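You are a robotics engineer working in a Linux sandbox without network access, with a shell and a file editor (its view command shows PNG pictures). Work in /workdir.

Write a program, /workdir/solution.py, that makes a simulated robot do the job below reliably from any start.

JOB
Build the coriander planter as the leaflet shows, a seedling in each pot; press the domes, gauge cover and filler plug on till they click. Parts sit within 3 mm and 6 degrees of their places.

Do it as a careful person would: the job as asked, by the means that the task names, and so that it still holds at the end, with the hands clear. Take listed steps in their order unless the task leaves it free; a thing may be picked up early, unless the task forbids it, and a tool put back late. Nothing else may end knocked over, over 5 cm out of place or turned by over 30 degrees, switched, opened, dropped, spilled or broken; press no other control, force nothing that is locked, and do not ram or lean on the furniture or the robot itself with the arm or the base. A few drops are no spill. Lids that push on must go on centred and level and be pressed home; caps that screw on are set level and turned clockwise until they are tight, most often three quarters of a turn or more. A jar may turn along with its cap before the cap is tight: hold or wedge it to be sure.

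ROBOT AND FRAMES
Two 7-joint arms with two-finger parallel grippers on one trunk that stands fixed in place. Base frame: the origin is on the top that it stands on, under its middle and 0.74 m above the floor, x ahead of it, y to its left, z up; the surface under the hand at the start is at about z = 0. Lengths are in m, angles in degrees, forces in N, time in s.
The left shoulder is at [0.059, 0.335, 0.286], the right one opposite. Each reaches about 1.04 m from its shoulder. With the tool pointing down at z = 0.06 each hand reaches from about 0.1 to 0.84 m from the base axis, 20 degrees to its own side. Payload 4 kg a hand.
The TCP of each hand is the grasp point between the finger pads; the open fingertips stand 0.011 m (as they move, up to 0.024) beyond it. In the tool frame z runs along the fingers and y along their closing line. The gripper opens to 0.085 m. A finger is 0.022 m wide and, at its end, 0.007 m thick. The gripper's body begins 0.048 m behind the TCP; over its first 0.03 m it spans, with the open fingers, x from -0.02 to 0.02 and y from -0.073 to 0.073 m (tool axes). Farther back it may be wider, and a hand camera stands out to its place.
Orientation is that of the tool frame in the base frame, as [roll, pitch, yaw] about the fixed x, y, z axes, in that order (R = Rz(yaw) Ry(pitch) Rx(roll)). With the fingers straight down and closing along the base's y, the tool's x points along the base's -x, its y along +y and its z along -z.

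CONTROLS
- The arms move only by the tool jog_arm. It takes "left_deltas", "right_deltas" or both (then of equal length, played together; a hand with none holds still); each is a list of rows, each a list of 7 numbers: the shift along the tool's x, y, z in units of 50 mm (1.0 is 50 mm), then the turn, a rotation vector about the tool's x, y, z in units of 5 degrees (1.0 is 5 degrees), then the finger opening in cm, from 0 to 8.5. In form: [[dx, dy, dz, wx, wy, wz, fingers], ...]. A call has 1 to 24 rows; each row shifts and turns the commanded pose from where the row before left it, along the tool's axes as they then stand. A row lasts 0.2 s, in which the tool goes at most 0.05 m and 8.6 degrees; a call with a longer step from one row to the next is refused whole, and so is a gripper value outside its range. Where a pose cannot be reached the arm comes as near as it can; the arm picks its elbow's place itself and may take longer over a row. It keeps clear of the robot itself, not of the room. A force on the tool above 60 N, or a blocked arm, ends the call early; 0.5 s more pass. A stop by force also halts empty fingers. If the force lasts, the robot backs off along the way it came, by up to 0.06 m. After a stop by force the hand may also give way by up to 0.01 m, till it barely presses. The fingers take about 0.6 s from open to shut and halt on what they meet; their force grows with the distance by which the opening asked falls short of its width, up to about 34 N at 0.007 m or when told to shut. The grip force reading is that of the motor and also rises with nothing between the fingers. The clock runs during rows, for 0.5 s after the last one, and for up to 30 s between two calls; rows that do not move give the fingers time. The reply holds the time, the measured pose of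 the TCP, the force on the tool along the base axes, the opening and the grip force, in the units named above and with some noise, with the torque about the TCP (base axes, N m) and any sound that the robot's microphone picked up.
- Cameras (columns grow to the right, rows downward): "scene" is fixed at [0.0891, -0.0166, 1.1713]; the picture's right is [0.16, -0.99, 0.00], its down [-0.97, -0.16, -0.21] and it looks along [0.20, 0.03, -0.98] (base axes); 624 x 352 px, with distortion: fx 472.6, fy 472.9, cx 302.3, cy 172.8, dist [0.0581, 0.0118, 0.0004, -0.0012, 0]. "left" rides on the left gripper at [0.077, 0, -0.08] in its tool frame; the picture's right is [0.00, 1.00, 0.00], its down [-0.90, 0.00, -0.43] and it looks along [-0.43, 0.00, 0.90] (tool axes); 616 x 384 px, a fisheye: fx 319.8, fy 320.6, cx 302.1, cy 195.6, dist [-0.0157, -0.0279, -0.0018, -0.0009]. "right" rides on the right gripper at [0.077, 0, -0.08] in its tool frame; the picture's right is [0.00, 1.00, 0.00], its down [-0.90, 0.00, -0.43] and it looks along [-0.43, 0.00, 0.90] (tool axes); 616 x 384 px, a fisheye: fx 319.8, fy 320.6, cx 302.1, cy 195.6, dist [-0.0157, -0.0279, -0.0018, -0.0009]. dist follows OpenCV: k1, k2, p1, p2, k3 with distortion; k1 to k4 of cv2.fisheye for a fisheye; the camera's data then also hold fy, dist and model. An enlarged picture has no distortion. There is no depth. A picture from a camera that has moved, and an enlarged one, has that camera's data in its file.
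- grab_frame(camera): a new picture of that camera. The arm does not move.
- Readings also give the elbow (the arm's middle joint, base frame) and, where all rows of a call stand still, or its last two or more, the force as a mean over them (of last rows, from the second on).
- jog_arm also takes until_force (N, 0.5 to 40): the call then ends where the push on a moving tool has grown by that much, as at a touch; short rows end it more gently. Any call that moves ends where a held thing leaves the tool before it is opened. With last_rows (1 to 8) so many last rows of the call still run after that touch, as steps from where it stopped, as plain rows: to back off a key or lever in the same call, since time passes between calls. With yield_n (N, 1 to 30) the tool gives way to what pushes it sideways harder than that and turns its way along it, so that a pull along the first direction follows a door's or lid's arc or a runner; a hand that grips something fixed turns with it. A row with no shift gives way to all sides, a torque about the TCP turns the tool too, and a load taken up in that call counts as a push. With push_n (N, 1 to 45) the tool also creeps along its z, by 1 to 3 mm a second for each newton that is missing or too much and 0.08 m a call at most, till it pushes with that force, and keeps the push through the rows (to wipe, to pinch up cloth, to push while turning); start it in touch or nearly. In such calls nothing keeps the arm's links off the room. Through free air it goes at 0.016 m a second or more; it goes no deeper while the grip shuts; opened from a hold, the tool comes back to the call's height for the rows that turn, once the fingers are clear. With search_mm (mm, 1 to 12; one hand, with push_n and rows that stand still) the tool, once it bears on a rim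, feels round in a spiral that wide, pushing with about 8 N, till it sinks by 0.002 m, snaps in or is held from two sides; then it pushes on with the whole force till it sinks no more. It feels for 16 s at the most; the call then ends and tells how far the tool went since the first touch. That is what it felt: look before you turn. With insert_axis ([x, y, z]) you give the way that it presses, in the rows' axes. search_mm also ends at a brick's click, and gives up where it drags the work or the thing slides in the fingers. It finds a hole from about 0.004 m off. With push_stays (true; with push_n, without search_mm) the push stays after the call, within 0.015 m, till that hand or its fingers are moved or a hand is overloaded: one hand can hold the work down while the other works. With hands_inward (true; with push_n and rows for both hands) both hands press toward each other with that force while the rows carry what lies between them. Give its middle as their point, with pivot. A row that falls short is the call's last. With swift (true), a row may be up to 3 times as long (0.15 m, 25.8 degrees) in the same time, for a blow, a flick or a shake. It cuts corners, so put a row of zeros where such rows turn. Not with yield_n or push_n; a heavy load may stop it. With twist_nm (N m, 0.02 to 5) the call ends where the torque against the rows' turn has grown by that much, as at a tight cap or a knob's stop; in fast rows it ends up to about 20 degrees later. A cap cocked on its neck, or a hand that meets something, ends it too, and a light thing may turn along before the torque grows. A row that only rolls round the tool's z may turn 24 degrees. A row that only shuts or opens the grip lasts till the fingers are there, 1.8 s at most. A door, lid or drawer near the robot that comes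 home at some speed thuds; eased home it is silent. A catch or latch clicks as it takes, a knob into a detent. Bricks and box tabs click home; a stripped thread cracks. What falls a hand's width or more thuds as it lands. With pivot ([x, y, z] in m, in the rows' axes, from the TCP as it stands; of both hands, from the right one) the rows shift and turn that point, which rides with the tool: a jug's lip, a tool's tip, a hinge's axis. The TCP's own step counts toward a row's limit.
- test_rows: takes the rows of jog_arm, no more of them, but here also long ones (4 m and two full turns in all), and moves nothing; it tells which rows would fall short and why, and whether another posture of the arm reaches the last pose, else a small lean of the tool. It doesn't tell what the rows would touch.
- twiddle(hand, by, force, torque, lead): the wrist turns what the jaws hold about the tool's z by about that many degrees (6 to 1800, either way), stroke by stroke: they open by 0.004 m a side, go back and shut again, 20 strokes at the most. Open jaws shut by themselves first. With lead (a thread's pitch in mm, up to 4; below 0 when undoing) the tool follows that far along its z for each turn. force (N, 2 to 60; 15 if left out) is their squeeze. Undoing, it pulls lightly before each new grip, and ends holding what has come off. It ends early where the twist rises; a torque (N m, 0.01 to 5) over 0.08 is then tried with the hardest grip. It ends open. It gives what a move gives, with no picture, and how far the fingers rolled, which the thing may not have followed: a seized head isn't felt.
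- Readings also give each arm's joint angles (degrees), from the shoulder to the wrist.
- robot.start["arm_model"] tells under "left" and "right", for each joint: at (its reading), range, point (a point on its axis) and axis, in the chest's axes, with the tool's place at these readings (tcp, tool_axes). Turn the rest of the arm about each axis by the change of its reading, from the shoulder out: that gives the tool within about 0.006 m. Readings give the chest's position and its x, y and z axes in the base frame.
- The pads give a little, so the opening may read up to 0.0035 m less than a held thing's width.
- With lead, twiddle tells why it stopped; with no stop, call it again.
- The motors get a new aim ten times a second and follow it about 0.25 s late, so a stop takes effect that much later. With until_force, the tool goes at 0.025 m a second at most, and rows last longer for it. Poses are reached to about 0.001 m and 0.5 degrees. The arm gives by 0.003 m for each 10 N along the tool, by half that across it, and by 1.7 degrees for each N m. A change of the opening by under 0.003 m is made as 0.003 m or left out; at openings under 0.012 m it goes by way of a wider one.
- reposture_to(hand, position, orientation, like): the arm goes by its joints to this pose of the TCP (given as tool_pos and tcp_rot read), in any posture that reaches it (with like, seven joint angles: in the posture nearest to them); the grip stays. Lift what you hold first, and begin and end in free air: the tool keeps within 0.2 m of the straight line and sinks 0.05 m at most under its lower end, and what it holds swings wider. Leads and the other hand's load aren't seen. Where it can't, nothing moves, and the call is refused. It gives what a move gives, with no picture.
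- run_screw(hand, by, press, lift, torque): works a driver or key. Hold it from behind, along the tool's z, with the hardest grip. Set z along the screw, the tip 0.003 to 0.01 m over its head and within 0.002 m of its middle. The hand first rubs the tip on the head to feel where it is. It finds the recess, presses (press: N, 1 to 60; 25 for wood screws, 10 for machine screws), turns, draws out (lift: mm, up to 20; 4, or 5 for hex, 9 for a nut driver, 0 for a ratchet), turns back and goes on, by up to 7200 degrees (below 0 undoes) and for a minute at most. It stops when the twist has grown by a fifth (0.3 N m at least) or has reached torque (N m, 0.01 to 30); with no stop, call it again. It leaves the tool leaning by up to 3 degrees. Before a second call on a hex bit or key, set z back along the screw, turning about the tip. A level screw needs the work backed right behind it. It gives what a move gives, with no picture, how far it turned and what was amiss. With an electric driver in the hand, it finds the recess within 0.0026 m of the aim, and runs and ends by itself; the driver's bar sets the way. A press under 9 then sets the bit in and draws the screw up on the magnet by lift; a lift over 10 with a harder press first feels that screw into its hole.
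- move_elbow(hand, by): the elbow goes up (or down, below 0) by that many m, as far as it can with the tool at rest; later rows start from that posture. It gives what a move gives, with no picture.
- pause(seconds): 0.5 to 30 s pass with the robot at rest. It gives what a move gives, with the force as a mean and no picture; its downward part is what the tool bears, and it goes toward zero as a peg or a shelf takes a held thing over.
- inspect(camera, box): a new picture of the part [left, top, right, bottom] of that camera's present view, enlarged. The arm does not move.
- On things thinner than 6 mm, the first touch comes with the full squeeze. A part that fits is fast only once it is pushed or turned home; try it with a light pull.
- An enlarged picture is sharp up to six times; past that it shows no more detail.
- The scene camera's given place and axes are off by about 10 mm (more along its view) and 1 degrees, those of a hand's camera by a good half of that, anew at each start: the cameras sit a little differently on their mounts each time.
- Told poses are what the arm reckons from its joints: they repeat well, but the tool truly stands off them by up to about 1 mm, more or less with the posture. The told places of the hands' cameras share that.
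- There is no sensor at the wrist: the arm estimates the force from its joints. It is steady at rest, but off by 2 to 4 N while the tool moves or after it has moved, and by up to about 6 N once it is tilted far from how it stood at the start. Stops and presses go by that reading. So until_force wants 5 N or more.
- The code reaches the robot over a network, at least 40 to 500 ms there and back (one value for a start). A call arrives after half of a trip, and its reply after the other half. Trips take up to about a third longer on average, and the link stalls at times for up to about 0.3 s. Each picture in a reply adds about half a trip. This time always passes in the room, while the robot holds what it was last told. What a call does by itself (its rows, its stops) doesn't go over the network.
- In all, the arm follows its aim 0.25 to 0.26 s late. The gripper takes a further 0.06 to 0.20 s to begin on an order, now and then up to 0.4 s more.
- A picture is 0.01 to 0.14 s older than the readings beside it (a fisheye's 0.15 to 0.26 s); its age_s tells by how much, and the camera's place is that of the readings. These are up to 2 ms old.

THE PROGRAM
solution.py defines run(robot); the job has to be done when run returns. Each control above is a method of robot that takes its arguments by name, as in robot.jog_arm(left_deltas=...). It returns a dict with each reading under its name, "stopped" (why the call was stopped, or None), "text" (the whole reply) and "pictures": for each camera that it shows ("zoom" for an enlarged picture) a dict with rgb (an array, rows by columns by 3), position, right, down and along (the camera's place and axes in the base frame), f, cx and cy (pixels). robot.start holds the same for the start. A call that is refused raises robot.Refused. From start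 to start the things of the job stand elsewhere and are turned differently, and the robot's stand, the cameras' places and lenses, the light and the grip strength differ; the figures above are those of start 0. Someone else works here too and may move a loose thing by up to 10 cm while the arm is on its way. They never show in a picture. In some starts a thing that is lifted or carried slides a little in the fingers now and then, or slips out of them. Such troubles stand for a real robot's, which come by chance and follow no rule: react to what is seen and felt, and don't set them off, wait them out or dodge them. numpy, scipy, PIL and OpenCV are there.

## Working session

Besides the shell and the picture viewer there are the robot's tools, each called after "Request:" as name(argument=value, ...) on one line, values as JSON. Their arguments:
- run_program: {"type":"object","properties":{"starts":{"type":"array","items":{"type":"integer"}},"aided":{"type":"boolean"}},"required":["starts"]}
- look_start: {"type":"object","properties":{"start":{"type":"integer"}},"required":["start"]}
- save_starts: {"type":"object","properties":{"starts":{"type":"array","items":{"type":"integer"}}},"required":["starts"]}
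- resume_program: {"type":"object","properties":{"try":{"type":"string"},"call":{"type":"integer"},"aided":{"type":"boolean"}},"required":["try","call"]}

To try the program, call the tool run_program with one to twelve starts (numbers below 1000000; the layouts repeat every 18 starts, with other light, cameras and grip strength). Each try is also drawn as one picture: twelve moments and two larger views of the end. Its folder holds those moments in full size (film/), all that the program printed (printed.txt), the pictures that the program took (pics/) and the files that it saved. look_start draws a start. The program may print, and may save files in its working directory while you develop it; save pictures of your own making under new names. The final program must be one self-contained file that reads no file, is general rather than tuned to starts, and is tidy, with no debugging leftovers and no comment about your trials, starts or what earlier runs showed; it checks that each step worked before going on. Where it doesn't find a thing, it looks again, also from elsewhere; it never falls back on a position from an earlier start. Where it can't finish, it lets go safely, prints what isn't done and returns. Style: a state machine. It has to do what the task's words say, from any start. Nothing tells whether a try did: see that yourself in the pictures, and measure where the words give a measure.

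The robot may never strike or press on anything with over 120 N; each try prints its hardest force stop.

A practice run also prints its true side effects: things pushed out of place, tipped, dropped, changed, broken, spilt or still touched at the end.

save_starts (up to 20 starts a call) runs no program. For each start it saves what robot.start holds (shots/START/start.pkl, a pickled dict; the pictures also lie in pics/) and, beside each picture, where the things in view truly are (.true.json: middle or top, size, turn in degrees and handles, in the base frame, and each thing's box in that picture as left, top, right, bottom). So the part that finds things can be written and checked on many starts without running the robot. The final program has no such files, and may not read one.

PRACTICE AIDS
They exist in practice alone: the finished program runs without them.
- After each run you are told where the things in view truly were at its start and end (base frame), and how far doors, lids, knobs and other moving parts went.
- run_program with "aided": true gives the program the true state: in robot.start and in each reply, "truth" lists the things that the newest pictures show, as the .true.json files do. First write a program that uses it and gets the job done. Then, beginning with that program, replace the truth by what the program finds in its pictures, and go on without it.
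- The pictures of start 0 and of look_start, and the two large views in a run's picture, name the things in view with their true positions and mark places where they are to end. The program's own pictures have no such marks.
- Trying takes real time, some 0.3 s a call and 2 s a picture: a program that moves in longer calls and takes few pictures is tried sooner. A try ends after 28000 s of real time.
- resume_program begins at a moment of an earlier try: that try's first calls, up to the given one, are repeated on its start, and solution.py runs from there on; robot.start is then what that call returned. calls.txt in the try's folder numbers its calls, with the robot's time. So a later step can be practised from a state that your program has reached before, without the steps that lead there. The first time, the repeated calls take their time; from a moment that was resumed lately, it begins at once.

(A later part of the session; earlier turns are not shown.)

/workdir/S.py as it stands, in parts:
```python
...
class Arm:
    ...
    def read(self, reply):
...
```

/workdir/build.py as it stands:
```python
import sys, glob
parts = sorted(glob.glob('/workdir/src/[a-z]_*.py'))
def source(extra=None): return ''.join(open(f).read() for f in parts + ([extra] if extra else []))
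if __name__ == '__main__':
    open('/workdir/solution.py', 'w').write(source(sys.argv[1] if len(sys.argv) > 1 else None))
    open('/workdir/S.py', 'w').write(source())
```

Request:
run_program(starts=[109,110])

```text
start 109: the program ran to its end; ended at 845 s after 385 calls; force stops 0; side effects: none; picture: runs/030_start109/film.png
truly, at the start (base frame, m): planter deck middle [0.418, 0.062, 0.028], turned -89.0 degrees; clay wick middle [0.179, -0.342, 0.018], turned 144.0 degrees; plant pot middle [0.144, 0.215, 0.023], turned -89.0 degrees; coriander seedling middle [0.238, 0.306, 0.059], turned -148.0 degrees; clay wick middle [0.226, -0.38, 0.03], turned 32.0 degrees; plant pot middle [0.496, 0.396, 0.038], turned 92.0 degrees; coriander seedling middle [0.287, 0.506, 0.018], turned 12.0 degrees; clay wick middle [0.308, -0.333, 0.03], turned 159.0 degrees; plant pot middle [0.17, 0.328, 0.026], turned 177.0 degrees; coriander seedling middle [0.518, 0.307, 0.059], turned -39.0 degrees; clay wick middle [0.372, -0.291, 0.03], turned 0.0 degrees; plant pot middle [0.439, 0.3, 0.038], turned -32.0 degrees; coriander seedling middle [0.366, 0.419, 0.059], turned 4.0 degrees; gauge float middle [0.27, -0.37, 0.067], turned -90.0 degrees; plant dome middle [0.216, -0.212, 0.038], turned -141.0 degrees; plant dome middle [0.313, -0.244, 0.038], turned -105.0 degrees
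truly, at the end (base frame, m): planter deck middle [0.418, 0.062, 0.028], turned -89.0 degrees; clay wick middle [0.589, -0.334, 0.018], turned 53.0 degrees; plant pot middle [0.144, 0.215, 0.023], turned -89.0 degrees; coriander seedling middle [0.238, 0.306, 0.059], turned -148.0 degrees; clay wick middle [0.226, -0.38, 0.03], turned 32.0 degrees; plant pot middle [0.496, 0.396, 0.038], turned 92.0 degrees; coriander seedling middle [0.287, 0.506, 0.018], turned 12.0 degrees; clay wick middle [0.297, 0.06, 0.032], turned 163.0 degrees; plant pot middle [0.17, 0.328, 0.026], turned 177.0 degrees; coriander seedling middle [0.518, 0.307, 0.059], turned -40.0 degrees; clay wick middle [0.29, 0.141, 0.036], turned 19.0 degrees; plant pot middle [0.439, 0.3, 0.038], turned -32.0 degrees; coriander seedling middle [0.366, 0.419, 0.059], turned 4.0 degrees; gauge float middle [0.27, -0.37, 0.067], turned -90.0 degrees; plant dome middle [0.216, -0.212, 0.038], turned -141.0 degrees; plant dome middle [0.313, -0.244, 0.038], turned -105.0 degrees
insert: the right hand lost its part
reach: the right arm finds no way to the wick
carry: the right arm finds no clear way
carry: the right arm finds no clear way
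carry: the right arm finds no clear way
carry: the right arm finds no clear way
carry: the right arm finds no clear way
carry: the right arm finds no clear way
carry: the right arm finds no clear way
carry: the right arm finds no clear way
carry: the right arm finds no clear way
carry: the right arm finds no clear way
carry: the right arm finds no clear way
Not fitted: wick, wick, wick, deck, float, filler plug, gauge cover, pot, pot, pot, pot, seedling, seedling, seedling, seedling, dome, dome, dome, dome

start 110: the program ran to its end; ended at 663 s after 319 calls; force stops 0; side effects: none; picture: runs/030_start110/film.png
truly, at the start (base frame, m): planter deck middle [0.405, -0.035, 0.028], turned -90.0 degrees; clay wick middle [0.296, -0.289, 0.03], turned 11.0 degrees; plant pot middle [0.08, 0.231, 0.023], turned -116.0 degrees; coriander seedling middle [0.235, 0.236, 0.059], turned -127.0 degrees; clay wick middle [0.251, -0.399, 0.03], turned -24.0 degrees; plant pot middle [0.463, 0.448, 0.023], turned -4.0 degrees; coriander seedling middle [0.227, 0.312, 0.059], turned -76.0 degrees; clay wick middle [0.306, -0.332, 0.03], turned -90.0 degrees; plant pot middle [0.351, 0.225, 0.038], turned -90.0 degrees; coriander seedling middle [0.277, 0.18, 0.059], turned 176.0 degrees; clay wick middle [0.293, -0.37, 0.03], turned -34.0 degrees; plant pot middle [0.472, 0.238, 0.038], turned -167.0 degrees; coriander seedling middle [0.386, 0.384, 0.059], turned -33.0 degrees; gauge float middle [0.22, -0.42, 0.067], turned -90.0 degrees; plant dome middle [0.229, -0.277, 0.038], turned 134.0 degrees; plant dome middle [0.089, -0.469, 0.026], turned -152.0 degrees
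truly, at the end (base frame, m): planter deck middle [0.24, -0.035, 0.09], turned -90.0 degrees; clay wick middle [0.24, 0.025, 0.036], turned -36.0 degrees; plant pot middle [0.08, 0.231, 0.023], turned -116.0 degrees; coriander seedling middle [0.235, 0.236, 0.059], turned -127.0 degrees; clay wick middle [0.24, -0.041, 0.036], turned 152.0 degrees; plant pot middle [0.463, 0.448, 0.023], turned -4.0 degrees; coriander seedling middle [0.227, 0.312, 0.059], turned -76.0 degrees; clay wick middle [0.24, 0.092, 0.036], turned 124.0 degrees; plant pot middle [0.351, 0.225, 0.038], turned -90.0 degrees; coriander seedling middle [0.277, 0.18, 0.059], turned 176.0 degrees; clay wick middle [0.24, -0.106, 0.036], turned 112.0 degrees; plant pot middle [0.472, 0.238, 0.038], turned -167.0 degrees; coriander seedling middle [0.386, 0.384, 0.059], turned -33.0 degrees; gauge float middle [0.265, -0.172, 0.073], turned -26.0 degrees; plant dome middle [0.229, -0.277, 0.038], turned 134.0 degrees; plant dome middle [0.089, -0.469, 0.026], turned -152.0 degrees
insert: the left hand lost its part
insert: the right hand lost its part
grasp: the hand met something on its way to the deck
grasp: the hand met something on its way to the deck
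grasp: the hand met something on its way to the deck
insert: the right hand lost its part
Not fitted: filler plug, gauge cover, pot, pot, pot, pot, seedling, seedling, seedling, seedling, dome, dome, dome, dome
```

```bash
cd /workdir && grep -n "DROP wick" -A75 runs/030_start109/log.txt | cut -c1-190 | grep -v "jog_arm\|shut" | head -70; ls runs/030_start109/*.jpg | head -30
```

```text
63:[ 221.6 c83 cpu239] DROP wick 19 [-0.7, 3.5, 0.0]
64-[ 225.9 c86 cpu239] RECOVER right 
65-[ 232.3 c92 cpu240]     check wick [0.2, -1.7, -0.3] tilt 0.9 b0.16/1.6 BAD
66-[ 232.3 c92 cpu240] CHOOSE right 
67-[ 232.3 c92 cpu241] APPROACH right wick@[291, 72, 32] ax[0.12, -0.09, 0.99] b0.54
68-[ 232.3 c92 cpu241] REACH right wick@[291, 72, 32] ax[0.12, -0.09, 0.99] b0.54
69-[ 237.0 c93 cpu242] GRASP right 
70-[ 237.0 c94 cpu243]     aim wick@[290, 72, 26] ax[0.11, -0.07, 0.99] b0.54 all 0.58 close 0.45/0.6 REPLAN
71-[ 237.0 c94 cpu243] REACH right wick@[290, 72, 26] ax[0.11, -0.07, 0.99] b0.54
72-[ 237.0 c94 cpu243] SETBACK reach the right arm finds no way to the wick
73-[ 237.0 c94 cpu243] RECOVER right 
74-[ 241.3 c96 cpu243] CHOOSE right 
75-[ 241.3 c96 cpu246] APPROACH right wick@[180, -341, 18] ax[0.0, -0.0, 1.0] b0.86
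76-[ 254.1 c103 cpu254] REACH right wick@[180, -342, 18] ax[0.0, 0.0, 1.0] b0.84
77-[ 271.9 c109 cpu255] GRASP right 
78-[ 271.9 c110 cpu256]     aim wick@[179, -341, 18] ax[0.0, 0.0, 1.0] b0.84 all 0.77 close 0.63/1.2 
81-[ 281.4 c116 cpu256]     held wick@[179, -341, 18] ax[0.0, 0.0, 1.0] b0.84 gap 11.6 w 12.0 open 28.0 cost 4.3 tilt 35 slant 35 foot [-16.8, 0.0, 37.5] ax [ 0.574  0.    -0.819]
82-[ 281.4 c116 cpu256] RESET right 
83-[ 286.6 c118 cpu260]     reposture_to {'hand': 'right'} [168.5, -68.1, 160.2] F [2.0, 2.3, -1.3] gap 0.0116 
84-[ 290.4 c119 cpu260]     reposture_to {'hand': 'right'} [151.2, -46.9, 160.1] F [0.7, 0.3, -1.0] gap 0.0116 
85-[ 292.7 c121 cpu260]     in hand foot [-16.7, 0.3, 37.8] ax [ 0.582 -0.    -0.813] b0.90 74 74 30 30 13
88-[ 298.8 c123 cpu260]     let go [149.4, -54.5, -0.8] rel seat [130.6, -140.6, -18.9] 
89-[ 301.8 c125 cpu260] CHOOSE right 
90-[ 301.8 c125 cpu263] APPROACH right wick@[150, -54, 18] ax[0.0, 0.0, 1.0] b1.00
91-[ 310.3 c129 cpu269] REACH right wick@[150, -55, 18] ax[-0.0, -0.0, 1.0] b0.91
92-[ 319.3 c130 cpu269] GRASP right 
93-[ 319.3 c131 cpu270]     aim wick@[149, -54, 17] ax[-0.0, 0.0, 1.0] b0.91 all 0.73 close 0.93/1.2 
96-[ 328.2 c136 cpu270]     held wick@[149, -54, 17] ax[-0.0, 0.0, 1.0] b0.91 gap 11.6 w 12.0 open 28.0 cost 0.0 tilt 0 slant 0 foot [-0.0, -0.0, 45.5] ax [ 0.  0. -1.]
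97-[ 328.2 c136 cpu270] CARRY right 
98-[ 329.8 c137 cpu270] SETBACK carry the right arm finds no clear way
99-[ 329.8 c137 cpu270] RECOVER right 
100-[ 331.6 c138 cpu270] RESET right 
101-[ 333.8 c140 cpu271]     in hand foot [-1.3, 0.6, 45.6] ax [ 0.016 -0.004 -1.   ] b0.93 
104-[ 339.9 c142 cpu271]     let go [150.6, 65.7, -0.7] rel seat [10.4, -139.3, -18.8] 
105-[ 343.0 c144 cpu271] CHOOSE right 
106-[ 343.0 c144 cpu274] APPROACH right wick@[150, 66, 18] ax[-0.0, -0.0, 1.0] b1.00
107-[ 351.0 c148 cpu278] REACH right wick@[150, 65, 18] ax[0.0, 0.0, 1.0] b0.94
108-[ 358.0 c149 cpu279] GRASP right 
109-[ 358.0 c150 cpu280]     aim wick@[151, 65, 18] ax[-0.0, 0.0, 1.0] b0.94 all 0.92 close 0.93/1.2 
112-[ 366.8 c155 cpu280]     held wick@[151, 65, 18] ax[-0.0, 0.0, 1.0] b0.94 gap 12.0 w 12.0 open 28.0 cost 0.0 tilt 0 slant 0 foot [-0.0, -0.0, 45.5] ax [ 0.  0. -1.]
113-[ 366.8 c155 cpu280] CARRY right 
114-[ 368.3 c156 cpu280] SETBACK carry the right arm finds no clear way
115-[ 368.3 c156 cpu280] RECOVER right 
116-[ 370.4 c157 cpu280] RESET right 
117-[ 372.4 c159 cpu280]     in hand foot [-0.9, 0.8, 45.9] ax [ 0.014 -0.004 -1.   ] b0.93 
120-[ 377.9 c161 cpu280]     let go [150.4, 65.9, -0.8] rel seat [10.2, -139.5, -18.8] 
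121-[ 381.0 c163 cpu280] CHOOSE right 
122-[ 381.0 c163 cpu283] APPROACH right wick@[150, 66, 18] ax[-0.0, 0.0, 1.0] b1.00
123-[ 388.9 c167 cpu286] REACH right wick@[150, 66, 18] ax[-0.0, 0.0, 1.0] b0.95
124-[ 395.4 c168 cpu287] GRASP right 
125-[ 395.4 c169 cpu288]     aim wick@[150, 66, 17] ax[-0.0, 0.0, 1.0] b0.95 all 0.96 close 0.93/1.2 
128-[ 404.6 c174 cpu288]     held wick@[150, 66, 17] ax[-0.0, 0.0, 1.0] b0.95 gap 12.0 w 12.0 open 28.0 cost 0.0 tilt 0 slant 0 foot [-0.0, 0.0, 45.5] ax [ 0.  0. -1.]
129-[ 404.6 c174 cpu288] CARRY right 
130-[ 406.2 c175 cpu288] SETBACK carry the right arm finds no clear way
131-[ 406.2 c175 cpu288] RECOVER right 
132-[ 408.0 c176 cpu288] RESET right 
133-[ 410.2 c178 cpu288]     in hand foot [-1.9, 0.8, 45.3] ax [ 0.014 -0.004 -1.   ] b0.87 
136-[ 416.0 c180 cpu288]     let go [149.6, 66.1, -0.4] rel seat [10.0, -140.4, -18.5] 
137-[ 419.1 c182 cpu288] CHOOSE right 
138-[ 419.1 c182 cpu291] APPROACH right wick@[150, 66, 18] ax[-0.0, 0.0, 1.0] b1.00
runs/030_start109/o045_look.jpg
runs/030_start109/o055_hand.jpg
runs/030_start109/o057_hand.jpg
runs/030_start109/o063_check.jpg
runs/030_start109/o069_look.jpg
runs/030_start109/o081_hand.jpg
runs/030_start109/o092_check.jpg
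runs/030_start109/o103_look.jpg
runs/030_start109/o121_hand.jpg
runs/030_start109/o129_look.jpg
runs/030_start109/o140_hand.jpg
runs/030_start109/o148_look.jpg
runs/030_start109/o159_hand.jpg
runs/030_start109/o167_look.jpg
runs/030_start109/o178_hand.jpg
runs/030_start109/o186_look.jpg
runs/030_start109/o197_hand.jpg
runs/030_start109/o205_look.jpg
runs/030_start109/o216_hand.jpg
runs/030_start109/o224_look.jpg
runs/030_start109/o235_hand.jpg
runs/030_start109/o243_look.jpg
runs/030_start109/o254_hand.jpg
runs/030_start109/o262_look.jpg
runs/030_start109/o273_hand.jpg
runs/030_start109/o281_look.jpg
runs/030_start109/o292_hand.jpg
runs/030_start109/o300_look.jpg
runs/030_start109/o311_hand.jpg
runs/030_start109/o319_look.jpg
```

```bash
cd /workdir && grep -n "DROP deck" -A95 runs/030_start110/log.txt | cut -c1-220 | head -100
```

```text
152:[ 462.2 c207 cpu300] DROP deck 16 [2.1, 0.7, 0.0]
153-[ 466.1 c210 cpu300] RECOVER right 
154-[ 468.6 c212 cpu300] CHOOSE right 
155-[ 468.6 c212 cpu300] APPROACH right deck@[239, -36, 90] ax[-0.0, -0.0, 1.0] b1.00
156-[ 472.9 c216 cpu303] REACH right deck@[241, -35, 90] ax[-0.0, -0.0, 1.0] b1.00
157-[ 478.6 c217 cpu303] GRASP right 
158-[ 478.6 c218 cpu303]     aim deck@[241, -35, 90] ax[-0.0, -0.0, 1.0] b1.00 all 0.67 close 0.57/0.9 
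159-[ 480.3 c221 cpu303]     jog_arm {'until_force': 9} [285.0, -36.1, 116.2] F [0.8, -3.2, 7.7] gap 0.0265 
160-[ 483.3 c221 cpu303] SETBACK grasp the hand met something on its way to the deck
161-[ 483.3 c221 cpu303] RECOVER right 
162-[ 486.6 c223 cpu303] CHOOSE right 
163-[ 492.9 c227 cpu303] APPROACH left deck@[241, -35, 90] ax[-0.0, -0.0, 1.0] b1.00
164-[ 499.5 c231 cpu306] REACH left deck@[242, -35, 90] ax[-0.0, -0.0, 1.0] b1.00
165-[ 506.2 c232 cpu306] GRASP left 
166-[ 506.2 c233 cpu306]     aim deck@[241, -35, 91] ax[-0.0, 0.0, 1.0] b1.00 all 0.61 close 0.60/0.9 
167-[ 507.4 c236 cpu306]     jog_arm {'until_force': 9} [286.0, -35.2, 116.5] F [-0.7, 1.1, 5.4] gap 0.0269 
168-[ 510.2 c236 cpu306] SETBACK grasp the hand met something on its way to the deck
169-[ 510.2 c236 cpu306] RECOVER left 
170-[ 513.2 c238 cpu306] CHOOSE left 
171-[ 513.2 c238 cpu307] APPROACH left deck@[241, -35, 91] ax[-0.0, 0.0, 1.0] b1.00
172-[ 518.7 c242 cpu309] REACH left deck@[242, -35, 91] ax[-0.0, 0.0, 1.0] b1.00
173-[ 523.7 c243 cpu309] GRASP left 
174-[ 523.7 c244 cpu310]     aim deck@[242, -35, 91] ax[-0.0, -0.0, 1.0] b1.00 all 0.60 close 0.45/0.8 
175-[ 525.4 c247 cpu310]     jog_arm {'until_force': 9} [289.2, -36.2, 117.0] F [0.7, 1.5, 4.7] gap 0.0265 
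176-[ 528.5 c247 cpu310] SETBACK grasp the hand met something on its way to the deck
177-[ 528.5 c247 cpu310] RECOVER left 
178-[ 531.6 c249 cpu310] CHOOSE left 
179-[ 536.3 c250 cpu310] APPROACH right deck@[242, -35, 91] ax[-0.0, -0.0, 1.0] b1.00
180-[ 544.3 c257 cpu313] REACH right deck@[240, -35, 91] ax[-0.0, -0.0, 1.0] b1.00
181-[ 555.0 c260 cpu313] GRASP right 
182-[ 555.0 c261 cpu313]     aim deck@[242, -35, 92] ax[-0.0, -0.0, 1.0] b1.00 all 0.51 close 0.56/0.8 
183-[ 556.7 c264 cpu313]     jog_arm {'until_force': 9} [287.8, -36.0, 116.7] F [0.2, -1.0, 4.6] gap 0.0257 
184-[ 559.7 c265 cpu313]     jog_arm {} [286.7, -34.9, 116.9] F [-1.5, 0.5, 7.1] gap 0.0101 
185-[ 561.0 c265 cpu313]     shut 10.1 25.6
186-[ 562.8 c266 cpu313]     held deck@[242, -35, 92] ax[-0.0, -0.0, 1.0] b1.00 gap 10.1 w 10.0 open 26.0 cost 0.3 tilt 0 slant 0 foot [0.0, 45.0, 38.5] ax [-0. -0. -1.]
187-[ 562.8 c266 cpu313] CARRY right 
188-[ 563.8 c268 cpu314]     in hand foot [-0.9, 44.9, 38.1] ax [ 0.025  0.001 -1.   ] b0.66 60 50 42 34 29
189-[ 563.8 c269 cpu314]     jog_arm {'until_force': 8} [283.5, -35.2, 131.9] F [-0.5, -0.2, -0.7] gap 0.0101 
190-[ 565.8 c269 cpu314] INSERT right 
191-[ 565.8 c270 cpu314]     seat [239.4, -35.6, 74.1] yaw -90.00 b0.00
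192-[ 565.8 c270 cpu315]     in hand foot [-0.1, 44.8, 37.9] ax [ 0.021  0.001 -1.   ] b0.56 57 45 32 12 9
193-[ 565.8 c271 cpu315]     jog_arm {'until_force': 7} [284.7, -35.8, 122.3] F [0.2, 0.9, -1.0] gap 0.0101 
194-[ 567.9 c272 cpu315]     jog_arm {'until_force': 6} [285.0, -34.4, 111.5] F [0.2, 1.7, 0.4] gap 0.0101 stopped in row 11 (right hand): touch
195-[ 570.6 c272 cpu315]     let go [240.1, -35.1, 73.7] rel seat [-0.5, 0.6, -0.3] 
196-[ 570.6 c273 cpu315]     jog_arm {} [285.0, -34.5, 111.5] F [0.1, 0.2, -0.4] gap 0.0215 
197-[ 571.8 c274 cpu315]     jog_arm {} [285.3, -33.3, 181.4] F [0.3, -1.4, -0.7] gap 0.0215 
198-[ 573.6 c274 cpu315] VERIFY right 
199-[ 573.6 c275 cpu315]     check deck [-0.2, 1.0, 0.0] tilt 0.2 b0.80/0.5 ok
200-[ 573.6 c275 cpu315] CHOOSE right 
201-[ 573.6 c275 cpu316] APPROACH right float@[220, -420, 67] ax[-0.0, 0.0, 1.0] b0.75
202-[ 580.4 c279 cpu326] REACH right float@[220, -420, 67] ax[-0.0, -0.0, 1.0] b0.77
203-[ 594.4 c280 cpu327] GRASP right 
204-[ 594.4 c281 cpu327]     aim float@[220, -420, 67] ax[0.0, -0.0, 1.0] b0.77 all 0.81 close 0.88/0.9 
205-[ 596.6 c284 cpu327]     jog_arm {'until_force': 9} [226.4, -416.6, 107.1] F [0.2, 1.9, 0.6] gap 0.0316 
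206-[ 601.0 c285 cpu327]     shut 14.8 26.0
207-[ 602.8 c286 cpu328]     held float@[220, -420, 67] ax[0.0, -0.0, 1.0] b0.77 gap 14.8 w 15.0 open 31.0 cost 4.0 tilt 35 slant 35 foot [-48.8, 0.0, 83.1] ax [ 0.574 -0.    -0.819]
208-[ 602.8 c286 cpu328] RESET right 
209-[ 605.9 c288 cpu328]     in hand foot [-49.1, -0.2, 82.8] ax [ 0.572 -0.004 -0.82 ] b0.75 
210-[ 605.9 c289 cpu328]     jog_arm {'until_force': 7} [390.6, -218.2, 116.6] F [1.9, 0.0, 0.7] gap 0.0148 
211-[ 608.4 c290 cpu328]     jog_arm {'until_force': 5} [391.2, -217.9, 107.1] F [0.7, -0.4, 2.2] gap 0.0148 stopped in row 12 (right hand): touch
212-[ 611.4 c290 cpu328]     let go [390.0, -224.8, 11.1] rel seat [53.2, 126.5, -7.0] 
213-[ 614.3 c292 cpu328] CHOOSE right 
214-[ 614.3 c292 cpu329] APPROACH right float@[390, -224, 67] ax[-0.0, -0.0, 1.0] b1.00
215-[ 620.5 c296 cpu334] REACH right float@[389, -225, 67] ax[0.0, -0.0, 1.0] b0.79
216-[ 628.7 c297 cpu335] GRASP right 
217-[ 628.7 c298 cpu336]     aim float@[390, -225, 67] ax[0.0, 0.0, 1.0] b0.79 all 0.81 close 0.85/1.1 
218-[ 631.0 c301 cpu336]     jog_arm {'until_force': 9} [389.5, -224.7, 119.0] F [-0.1, 0.2, 1.6] gap 0.0308 
219-[ 635.2 c302 cpu336]     shut 14.8 26.1
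220-[ 637.0 c303 cpu336]     held float@[390, -225, 67] ax[0.0, 0.0, 1.0] b0.79 gap 14.8 w 15.0 open 31.0 cost 0.0 tilt 0 slant 0 foot [-0.0, -0.0, 106.5] ax [ 0.  0. -1.]
221-[ 637.0 c303 cpu336] CARRY right 
222-[ 639.1 c305 cpu336]     seat [263.8, -171.4, 18.1] yaw -90.21 b0.84
223-[ 639.1 c306 cpu337]     in hand foot [0.7, -1.3, 106.7] ax [ 0.001  0.005 -1.   ] b0.58 58 60 33 41 23
224-[ 639.1 c307 cpu337]     jog_arm {'until_force': 8} [263.6, -170.1, 214.6] F [0.0, -1.0, 0.1] gap 0.0148 
225-[ 641.1 c308 cpu337]     jog_arm {'until_force': 7} [262.2, -171.0, 210.6] F [0.4, -0.4, 1.3] gap 0.0148 
226-[ 641.8 c308 cpu337] DROP float 86 [-1.5, -0.3, 0.0]
227-[ 645.9 c311 cpu337] RECOVER right 
228-[ 651.4 c315 cpu342]     check float [-0.2, 0.2, -0.8] tilt 0.4 b0.51/0.7 ok
229-[ 651.4 c315 cpu342] CHOOSE right 
230-[ 662.8 c319 cpu342] END setbacks 6
```

View /workdir/runs/030_start109/o092_check.jpg

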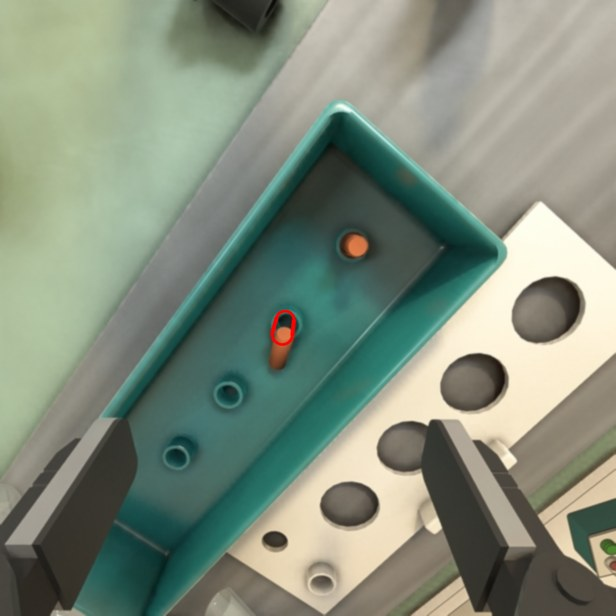

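```bash
cd /workdir && grep -h "lost its part" -B12 runs/0[12]*/log.txt | grep -o "held [a-z ]*@" | sort | uniq -c; for f in runs/0[12]*/log.txt; do awk -v f=$f '/held /{k=$0; sub(/.*held /,"",k); sub(/@.*/,"",k)} /lost its part/{s=$0; sub(/.*SETBACK /,"",s); print k, "|", s}' $f; done | sed 's/the .* hand//' | sort | uniq -c
```

```text
      1 held dome@
      1 held gauge cover@
      1 held pot@
      3 held seedling@
     12 thing left  lost its part
```

```bash
cd /workdir && for f in runs/0[12]*/log.txt; do case $f in *029*|*030*) continue;; esac; awk -v f=$f '/\]     held [a-z ]*@/{k=$0; sub(/.*\]     held /,"",k); sub(/@.*/,"",k)} /SETBACK.*lost its part/{s=$0; sub(/.*SETBACK /,"",s); print f, k, "|", s}' $f; done | sed 's/the .* hand//'; ls -d runs/0[12]*/log.txt | wc -l; grep -h "lost its part" runs/0[12]*/printed.txt | sort | uniq -c
```

```text
runs/020_start60/log.txt seedling | reset  lost its part
runs/020_start63/log.txt pot | reset  lost its part
runs/020_start64/log.txt seedling | carry  lost its part
runs/021_start56/log.txt float | grasp  lost its part
runs/021_start56/log.txt dome | grasp  lost its part
runs/021_start69/log.txt gauge cover | reset  lost its part
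runs/022_start78/log.txt dome | grasp  lost its part
runs/022_start85/log.txt seedling | reset  lost its part
runs/023_start92/log.txt pot | grasp  lost its part
runs/026_start112/log.txt seedling | grasp  lost its part
runs/026_start112/log.txt dome | carry  lost its part
runs/026_start123/log.txt seedling | insert  lost its part
88
      1 carry: the left hand lost its part
      1 carry: the right hand lost its part
      1 grasp: the left hand lost its part
      4 grasp: the right hand lost its part
     10 insert: the left hand lost its part
     12 insert: the right hand lost its part
      3 reset: the left hand lost its part
      1 reset: the right hand lost its part
```

```bash
cd /workdir && cat src/a_geom.py src/b_kin.py src/c_shapes.py; python3 build.py; python3 -m pyflakes solution.py 2>&1 | head; awk 'length>140' solution.py | wc -l; awk '{print length}' solution.py | sort -n | tail -3
```

```text
"""Builds the coriander planter of the leaflet with two arms and their hand cameras."""
from contextlib import suppress
from dataclasses import dataclass, replace
from enum import Enum
from functools import lru_cache, partial

import cv2
import numpy as np
from scipy.spatial.transform import Rotation

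HANDS = ("left", "right")
EX, EY, UP = np.eye(3)
MM = 0.001


class Setback(Exception):
    """A step did not go as planned."""


class Bump(Setback):
    """An arm did not get through where the way seemed free."""


# ---------------------------------------------------------------- geometry

def unit(v):
    v = np.asarray(v, float)
    return v / np.maximum(np.linalg.norm(v, axis=-1, keepdims=True), 1e-12)


def turn(axis, degrees):
    """Rotation matrices about one axis, for one angle or an array of them."""
    x, y, z = axis
    k = np.array([[0, -z, y], [z, 0, -x], [-y, x, 0]])
    a = np.radians(degrees)[..., None, None]
    return np.eye(3) + np.sin(a) * k + (1 - np.cos(a)) * (k @ k)


def from_rotvec(w):
    return Rotation.from_rotvec(w).as_matrix()


def to_rotvec(R):
    return Rotation.from_matrix(R).as_rotvec()


def angle_between(a, b):
    return float(np.degrees(np.arccos(np.clip(unit(a) @ unit(b), -1, 1))))


def heading(degrees):
    a = np.radians(degrees)
    return np.stack([np.cos(a), np.sin(a), 0 * a], -1)


def heading_of(v):
    return float(np.degrees(np.arctan2(v[1], v[0])))


def righting(a, b):
    """The least rotation that takes one direction to another."""
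    return from_rotvec(unit(np.cross(a, b)) * np.radians(angle_between(a, b)))


def frame_about(axis):
    """A rotation whose third column is the axis."""
    x = unit(np.cross(EY if abs(axis[1]) < 0.9 else EX, axis))
    return np.stack([x, np.cross(axis, x), axis], 1)


def tool_down(yaw):
    """Fingers straight down; the camera, which rides on the tool's +x, looks toward the heading."""
    return turn(UP, yaw) @ np.diag([-1.0, 1.0, -1.0])


@dataclass
class Pose:
    p: np.ndarray
    R: np.ndarray

    def __matmul__(self, other):
        R = self.R @ other.R
        return Pose(self.p + self.R @ other.p, 1.5 * R - 0.5 * R @ R.T @ R)  # squared up, lest rounding errors grow

    def inverse(self):
        return Pose(-self.R.T @ self.p, self.R.T)

    def apply(self, points):
        return np.asarray(points, float) @ self.R.T + self.p

    def local(self, points):
        return (np.asarray(points, float) - self.p) @ self.R

    def shifted(self, by):
        return Pose(self.p + by, self.R)

    def nudged(self, step):
        """Moved by a shift and a rotation vector, both in its own axes."""
        return self @ Pose(np.asarray(step[:3], float), from_rotvec(step[3:6]))

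    @property
    def axis(self):
        return self.R[:, 2]


def apart(a, b):
    """The distance and the angle in degrees between two poses."""
    return np.linalg.norm(a.p - b.p), np.degrees(np.arccos(np.clip(((a.R * b.R).sum() - 1) / 2, -1, 1)))


def between(a, b, step, degrees):
    """Poses from a (left out) to b on a straight line, no farther apart than step and degrees."""
    w = to_rotvec(a.R.T @ b.R)
    n = int(max(1, np.ceil(np.linalg.norm(b.p - a.p) / step), np.ceil(np.degrees(np.linalg.norm(w)) / degrees)))
    return [Pose(a.p + (b.p - a.p) * i / n, a.R @ from_rotvec(w * i / n)) for i in range(1, n + 1)]


# ---------------------------------------------------------------- kinematics

def zyz(R):
    """Both sets of z-y-z angles of a stack of rotations, in degrees: shape (..., 2, 3)."""
    a = np.degrees(np.arctan2(R[..., 1, 2], R[..., 0, 2]))
    b = np.degrees(np.arccos(np.clip(R[..., 2, 2], -1, 1)))
    c = np.degrees(np.arctan2(R[..., 2, 1], -R[..., 2, 0]))
    return np.stack([np.stack([a, b, c], -1), np.stack([a + 180, -b, c + 180], -1)], -2)


class Chain:
    """One arm's joints, from the model that the robot tells."""

    def __init__(self, start, hand):
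        model = start["arm_model"][hand]
        chest = Pose(np.array(start["chest position"]), np.array(start["chest axes"]).T)
        self.limits = np.array(model["range"])
        self.axes = unit(np.array(model["axis"]) @ chest.R.T)
        self.points = chest.apply(model["point"])
        self.tool = chest @ Pose(np.array(model["tcp"]), Rotation.from_matrix(np.array(model["tool_axes"]).T).as_matrix())
        p, R, axes, points = self.forward(-np.array(model["at"]))
        self.tool, self.axes, self.points = Pose(p, R), axes, points
        self.signs = np.sign(axes[:, 1] + axes[:, 2])
        self.shoulder = np.array([*points[0, :2], points[1, 2]])
        self.upper, self.fore, self.hand = np.diff([points[1, 2], points[3, 2], points[5, 2], p[2]])

    def forward(self, q):
        """TCP, tool axes, joint axes and joint points for one posture or a stack of them."""
        q = np.asarray(q, float)
        R = np.broadcast_to(np.eye(3), q.shape[:-1] + (3, 3))
        t = np.zeros(q.shape[:-1] + (3,))
        axes, points = [], []
        for i, (axis, point) in enumerate(zip(self.axes, self.points)):
            axes.append(R @ axis)
            points.append(R @ point + t)
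            R = R @ turn(axis, q[..., i])
            t = points[-1] - R @ point
        return R @ self.tool.p + t, R @ self.tool.R, np.stack(axes, -2), np.stack(points, -2)

    def pose(self, q):
        return Pose(*self.forward(q)[:2])

    def margin(self, q):
        """Degrees left to the nearest joint limit or to a straight elbow; the elbow's bend is foreseen well and may come closer."""
        left = np.minimum(q - self.limits[:, 0], self.limits[:, 1] - q) * (1, 1, 1, 3, 1, 1, 1)
        return np.minimum(left.min(-1), q[..., 3] - 10)

    def is_bent(self, q):
        """Whether shoulder and wrist are bent enough for the robot to find the posture again from the tool's pose."""
        return (np.abs(q[..., 1]) > 9) & (np.abs(q[..., 5]) > 15)

    def settle(self, q, p, R, rounds=3):
        """The nearest postures that reach the poses, as the arm itself would take them, and how far they miss."""
        q = np.array(q, float)
        for _ in range(rounds):
            at, axes_at, axes, points = self.forward(q)
            D = R @ np.swapaxes(axes_at, -1, -2)
            w = 0.5 * np.stack([D[..., 2, 1] - D[..., 1, 2], D[..., 0, 2] - D[..., 2, 0], D[..., 1, 0] - D[..., 0, 1]], -1)
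            miss = np.concatenate([p - at, w], -1)
            J = np.concatenate([np.cross(axes, at[..., None, :] - points), axes], -1)
            step = J @ np.linalg.solve(np.swapaxes(J, -1, -2) @ J + 1e-5 * np.eye(6), miss[..., None])
            q += np.clip(np.degrees(step[..., 0]), -25, 25)
        return q, np.linalg.norm(miss * [1, 1, 1, 0.2, 0.2, 0.2], axis=-1)

    def follow(self, q, poses):
        """Postures along a line of poses from one posture or a stack, and whether each follows it smoothly."""
        q = np.array(q, float)
        path, good = [], np.ones(q.shape[:-1], bool)
        for pose in poses:
            new, miss = self.settle(q, pose.p, pose.R)
            good &= (miss < 0.001) & (np.abs(new - q).max(-1) < 22)
            path.append(new)
            q = new
        return np.stack(path, -2), good

    def postures(self, p, R, swivels=np.arange(-90, 91, 15.0)):
        """Rough postures for a stack of poses, shape (poses, choices, 7); NaN where out of reach."""
        line = p - self.hand * R[..., 2] - self.shoulder
        d = np.linalg.norm(line, axis=-1)[:, None, None]
        n = unit(line)[:, None]
        along = (self.upper ** 2 - self.fore ** 2 + d ** 2) / (2 * d)
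        off = np.sqrt(np.maximum(self.upper ** 2 - along ** 2, 1e-9))
        up = unit(UP - n * n[..., 2:] + 1e-6)
        s = np.radians(swivels)[:, None]
        upper = unit(along * n + off * (np.cos(s) * up + np.sin(s) * np.cross(n, up)))
        fore = unit(line[:, None] - self.upper * upper)
        hinge = unit(np.cross(upper, fore))
        q = np.zeros((len(p), len(swivels), 2, 2, 7))
        q[..., :3] = zyz(np.stack([np.cross(hinge, upper), hinge, upper], -1))[:, :, :, None]
        q[..., 3] = np.degrees(np.arccos(np.clip((upper * fore).sum(-1), -1, 1)))[:, :, None, None]
        q[..., 4:] = zyz(np.stack([np.cross(hinge, fore), hinge, fore], -2) @ (R @ self.tool.R.T)[:, None])[:, :, None]
        q = (q * self.signs + 180) % 360 - 180
        q[np.abs(along[:, 0, 0]) >= self.upper] = np.nan
        return q.reshape(len(p), -1, 7)



# ---------------------------------------------------------------- solids

@dataclass
class Solid:
    """A box (radius 0) or a cylinder about its z (no half sizes in x and y)."""
    pose: Pose
    half: np.ndarray
    radius: float = 0.0

    def moved(self, pose):
        return Solid(pose @ self.pose, self.half, self.radius)

    def grown(self, by):
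        return Solid(self.pose, self.half + by * (UP if self.radius else np.ones(3)), self.radius and self.radius + by)

    def distance(self, points):
        q = np.abs(self.pose.local(points)) - self.half
        across = np.hypot(*np.maximum(q[:, :2], 0).T) + np.minimum(q[:, :2].max(1), 0) - self.radius
        return np.hypot(np.maximum(across, 0), np.maximum(q[:, 2], 0)) + np.minimum(np.maximum(across, q[:, 2]), 0)

    def hides(self, points, eye):
        """Which of the points it hides from the eye."""
        a = self.pose.local(points)
        d = self.pose.local(eye) - a + 1e-12
        bound = np.sign(d) * (self.half + self.radius * (EX + EY))
        enter, leave = ((-bound - a) / d).max(1), ((bound - a) / d).min(1)
        if self.radius:
            dd, ad, aa = ((u[:, :2] * v[:, :2]).sum(1) for u, v in ((d, d), (a, d), (a, a)))
            root = np.sqrt(np.maximum(ad ** 2 - dd * (aa - self.radius ** 2), 0))
            enter, leave = np.maximum(enter, (-ad - root) / dd), np.minimum(leave, (-ad + root) / dd)
        return np.minimum(leave, 1) > np.maximum(enter, 0)


def box(x, y, z):
    """A box from its three spans in mm."""
    spans = np.array([x, y, z]) * MM
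    return Solid(Pose(spans.mean(1), np.eye(3)), np.abs(np.diff(spans)[:, 0]) / 2)


def rod(a, b, radius):
    a, b = np.asarray(a, float), np.asarray(b, float)
    return Solid(Pose((a + b) / 2, frame_about(unit(b - a))), UP * np.linalg.norm(b - a) / 2, radius)


def peg(x, y, z, radius):
    """An upright cylinder, in mm."""
    return rod(np.array([x, y, z[0]]) * MM, np.array([x, y, z[1]]) * MM, radius * MM)


def gaps(solids, balls, limit):
    """For each solid, which of the balls (x, y, z, radius) may be within the limit of it, and how far those are."""
    flat = balls.reshape(-1, 4)
    centres, radii = np.ascontiguousarray(flat[:, :3]), flat[:, 3]
    squares = (centres ** 2).sum(1)
    for solid in solids:
        p, reach = solid.pose.p, np.linalg.norm(solid.half) + solid.radius + limit
        close = np.flatnonzero(squares - 2 * (centres @ p) + p @ p < (reach + radii) ** 2)
        yield close, solid.distance(centres[close]) - radii[close] if len(close) else np.zeros(0)


def clearance(solids, balls, limit=0.05):
    """Least room between the solids and each stack of balls, up to the limit."""
    room = np.full(balls.size // 4, limit)
    for close, gap in gaps(solids, balls, limit):
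        room[close] = np.minimum(room[close], gap)
    return room.reshape(balls.shape[:-1]).min(-1)


def room_by_solid(solids, balls, limit=0.075):
    """Least room between all of the balls and each of the solids, up to the limit."""
    return np.array([gap.min(initial=limit) for _, gap in gaps(solids, balls, limit)])


def hidden(solids, points, eye):
    return np.any([np.zeros(len(points), bool)] + [solid.hides(points, eye) for solid in solids], 0)


def carried(balls, p, R):
    """Balls given in a frame, for one pose of that frame or a stack."""
    centres = balls[:, :3] @ np.swapaxes(R, -1, -2) + p[..., None, :]
    return np.concatenate([centres, np.broadcast_to(balls[:, 3:], centres.shape[:-1] + (1,))], -1)


def filled(solid, most=0.02):
    """Balls that fill a solid; flat ones are filled with balls no farther apart than the given spacing."""
    size = solid.half + solid.radius * (EX + EY)
    r = size.min()
    if solid.radius > r:
        centres = [(solid.radius - r) * heading(a) for a in range(0, 360, 30)]
    else:
        counts = np.ceil(2 * (size - r) / max(1.5 * r, most)).astype(int) + 1
        centres = np.stack(np.meshgrid(*[np.linspace(r - s, s - r, n) for s, n in zip(size, counts)]), -1).reshape(-1, 3)
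    return np.c_[solid.pose.apply(centres), np.full(len(centres), r)]


# ---------------------------------------------------------------- the hand

def fingertip(gap):
    """How far the fingertips stand beyond the TCP."""
    return np.sqrt(0.0575 ** 2 - (gap / 2 - 0.0055) ** 2) - 0.033


def finger_solids(gap):
    g, tip = gap / MM / 2, fingertip(gap) / MM
    low = (58 + g / 7, -61 - g * g / 75)
    links = [((g + 3.75, tip - 3.75), (g + 3.75, tip - 34), 3.75, 11), ((g + 8, tip - 13), (g + 8, tip - 40), 6, 11),
             ((g + 7, tip - 44), (g + 25.5, tip - 48.5), 6.5, 14), ((g + 25.5, tip - 48.5), low, 6.5, 14),
             ((13, -75), (g + 7, tip - 44), 6.5, 19.5), (low, (31, -81), 7, 14)]
    solids = []
    for side in (1, -1):
        for a, b, thick, wide in links:
            a, b = (np.array([0, side * y, z]) * MM for y, z in (a, b))
            along = unit(b - a)
            half = np.array([wide * MM, thick * MM, np.linalg.norm(b - a) / 2 + thick * MM])
            solids.append(Solid(Pose((a + b) / 2, np.stack([EX, np.cross(along, EX), along], 1)), half))
    return solids + [box((-20, 20), (-24, 24), (-78, -48))]


PALM = np.array([(0, -20, -88, 24), (0, 20, -88, 24), (-16, 0, -88, 22), (16, 0, -88, 22), (0, 0, -118, 42), (0, 0, -150, 42),
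                 (0, 0, -185, 42), (-38, 0, -94, 22), (-38, 0, -110, 22), (81, 0, -98, 24), (55, 0, -115, 20),
                 (56, -24, -151, 27), (56, 0, -151, 27), (56, 24, -151, 27)]) * MM


@lru_cache(maxsize=None)
def hand_balls(gap):
    corners = [(x, side * (gap / 2 + y), fingertip(gap), 0) for x in (-0.011, 0.011) for y in (0, 0.0075) for side in (1, -1)]
    return np.vstack([filled(solid, 0.008 if solid.half[1] < 0.005 else 0.016) for solid in finger_solids(gap)] + [corners, PALM])
python3.13: No module named pyflakes
11
145
148
156
```

```bash
cd /workdir && awk 'length>140{print FILENAME": "FNR": "$0}' src/*.py; cat > /tmp/unused.py <<'EOF'
import ast,re,collections
src=open('/workdir/S.py').read(); t=ast.parse(src)
words=collections.Counter(re.findall(r'[A-Za-z_]\w*',src))
for n in ast.walk(t):
    if isinstance(n,(ast.FunctionDef,ast.ClassDef)) and words[n.name]<2: print('unused def',n.name)
    if isinstance(n,ast.Name) and isinstance(n.ctx,ast.Store) and words[n.id]<2: print('unused name',n.id)
    if isinstance(n,ast.Attribute) and isinstance(n.ctx,ast.Store) and words[n.attr]<2: print('unused attr',n.attr)
for f in ast.walk(t):
    if isinstance(f,ast.FunctionDef):
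        st={n.id for n in ast.walk(f) if isinstance(n,ast.Name) and isinstance(n.ctx,ast.Store)}|{a.arg for a in f.args.args}
        ld={n.id for n in ast.walk(f) if isinstance(n,ast.Name) and isinstance(n.ctx,ast.Load)}
        for v in st-ld-{'_','self'}: print('unused local',f.name,v)
import builtins
top=set(dir(builtins))|{n.name for n in t.body if isinstance(n,(ast.FunctionDef,ast.ClassDef))}|{a.asname or a.name for n in t.body if isinstance(n,(ast.Import,ast.ImportFrom)) for a in n.names}|{x.id for n in t.body if isinstance(n,ast.Assign) for x in ast.walk(n) if isinstance(x,ast.Name) and isinstance(x.ctx,ast.Store)}
def chk(f):
    loc={n.id for n in ast.walk(f) if isinstance(n,ast.Name) and isinstance(n.ctx,ast.Store)}|{a.arg for n in ast.walk(f) if isinstance(n,ast.arguments) for a in n.args+[n.vararg,n.kwarg] if a}|{n.name for n in ast.walk(f) if isinstance(n,(ast.FunctionDef,ast.ExceptHandler))}
    for n in ast.walk(f):
        if isinstance(n,ast.Name) and isinstance(n.ctx,ast.Load) and n.id not in loc|top: print('undefined',f.name,n.id)
for n in t.body:
    if isinstance(n,ast.FunctionDef): chk(n)
    if isinstance(n,ast.ClassDef):
        for m in n.body:
            if isinstance(m,ast.FunctionDef): chk(m)
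EOF
python3 /tmp/unused.py
```

```text
src/e_vision.py: 7:         "brown": (2.5, -3, -0.5), "black": (-0.7, -0.7, -0.7), "white": (0.8, 0.8, 0.8), "milky": (4, -8, 10), "grey": (5, -8, 3), "": (0, 0, 0)}
src/e_vision.py: 150:     return Edges(view, points[keep], normals, uv + offset[:, None] * normals, offset, b, plain[:, np.abs(across) < 0.8].max(1), colour, pieces[keep], scale)
src/e_vision.py: 174:         return np.concatenate([((e.view.pixels(cameras[e.view].local(poses[i].apply(e.points))) - e.found) * e.normals).sum(1) for i, e in seen])
src/e_x_find.py: 92:     return any((view.frames(points, 5) & ~hidden(view.blockers + solids, points + 0.02 * unit(view.camera.p - points), view.camera.p)).mean() > 0.85
src/f_arm.py: 370:         return [(10 * np.linalg.norm(p - middle) + cost, [Pose(p, R)], None) for p in spots for cost, R in enumerate((upright, self.pose.R))]
src/g_grasp.py: 9: SPARE_GRIPS = {WICK: [(12, 12), (12, 32)], FLOAT: [(15, 35), (15, 10), (15, 102)], PLUG: [(29.4, 15)], COVER: [(29.8, 14), (29.3, 45), (30, 4)],
src/g_grasp.py: 69:                      cost + REGRASP * (slant == 180) + 2 * abs(R[2, 1]) + max(0, angle_between(R[:, 2], -UP) - 50, abs(slant) % 90 - 50) / 25)
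src/g_grasp.py: 93:     found = [hold_at(part.pose.apply(tip_height * UP), R, top_width, 0) for R in approaches(part, 0)] + slanted_holds(part, *side_grip, floor, 0)
src/h_job.py: 121:         neighbours = [other for other in scene.loose if other not in parts and any(near(other.solids(), part.middle, 0.09) for part in parts)]
src/h_job.py: 252:         rooms = hand_room(tools, arm.hold.width, arm.hold.width + 0.008, self.scene.standing() + arm.guard + arm.other.guard, self.scene.floor())
src/h_job.py: 282:         goals = [(cost + extra, posed(kind, spot + height * UP, turn(UP, yaw) @ R).pose) for spot, cost in spots for yaw in range(0, 360, 20)]
unused def __matmul__
unused def __post_init__
unused def survey
unused def choose
unused def approach
unused def grasp
unused def reset
unused def carry
unused def press
unused def verify
unused def recover
unused local hand_room load
```

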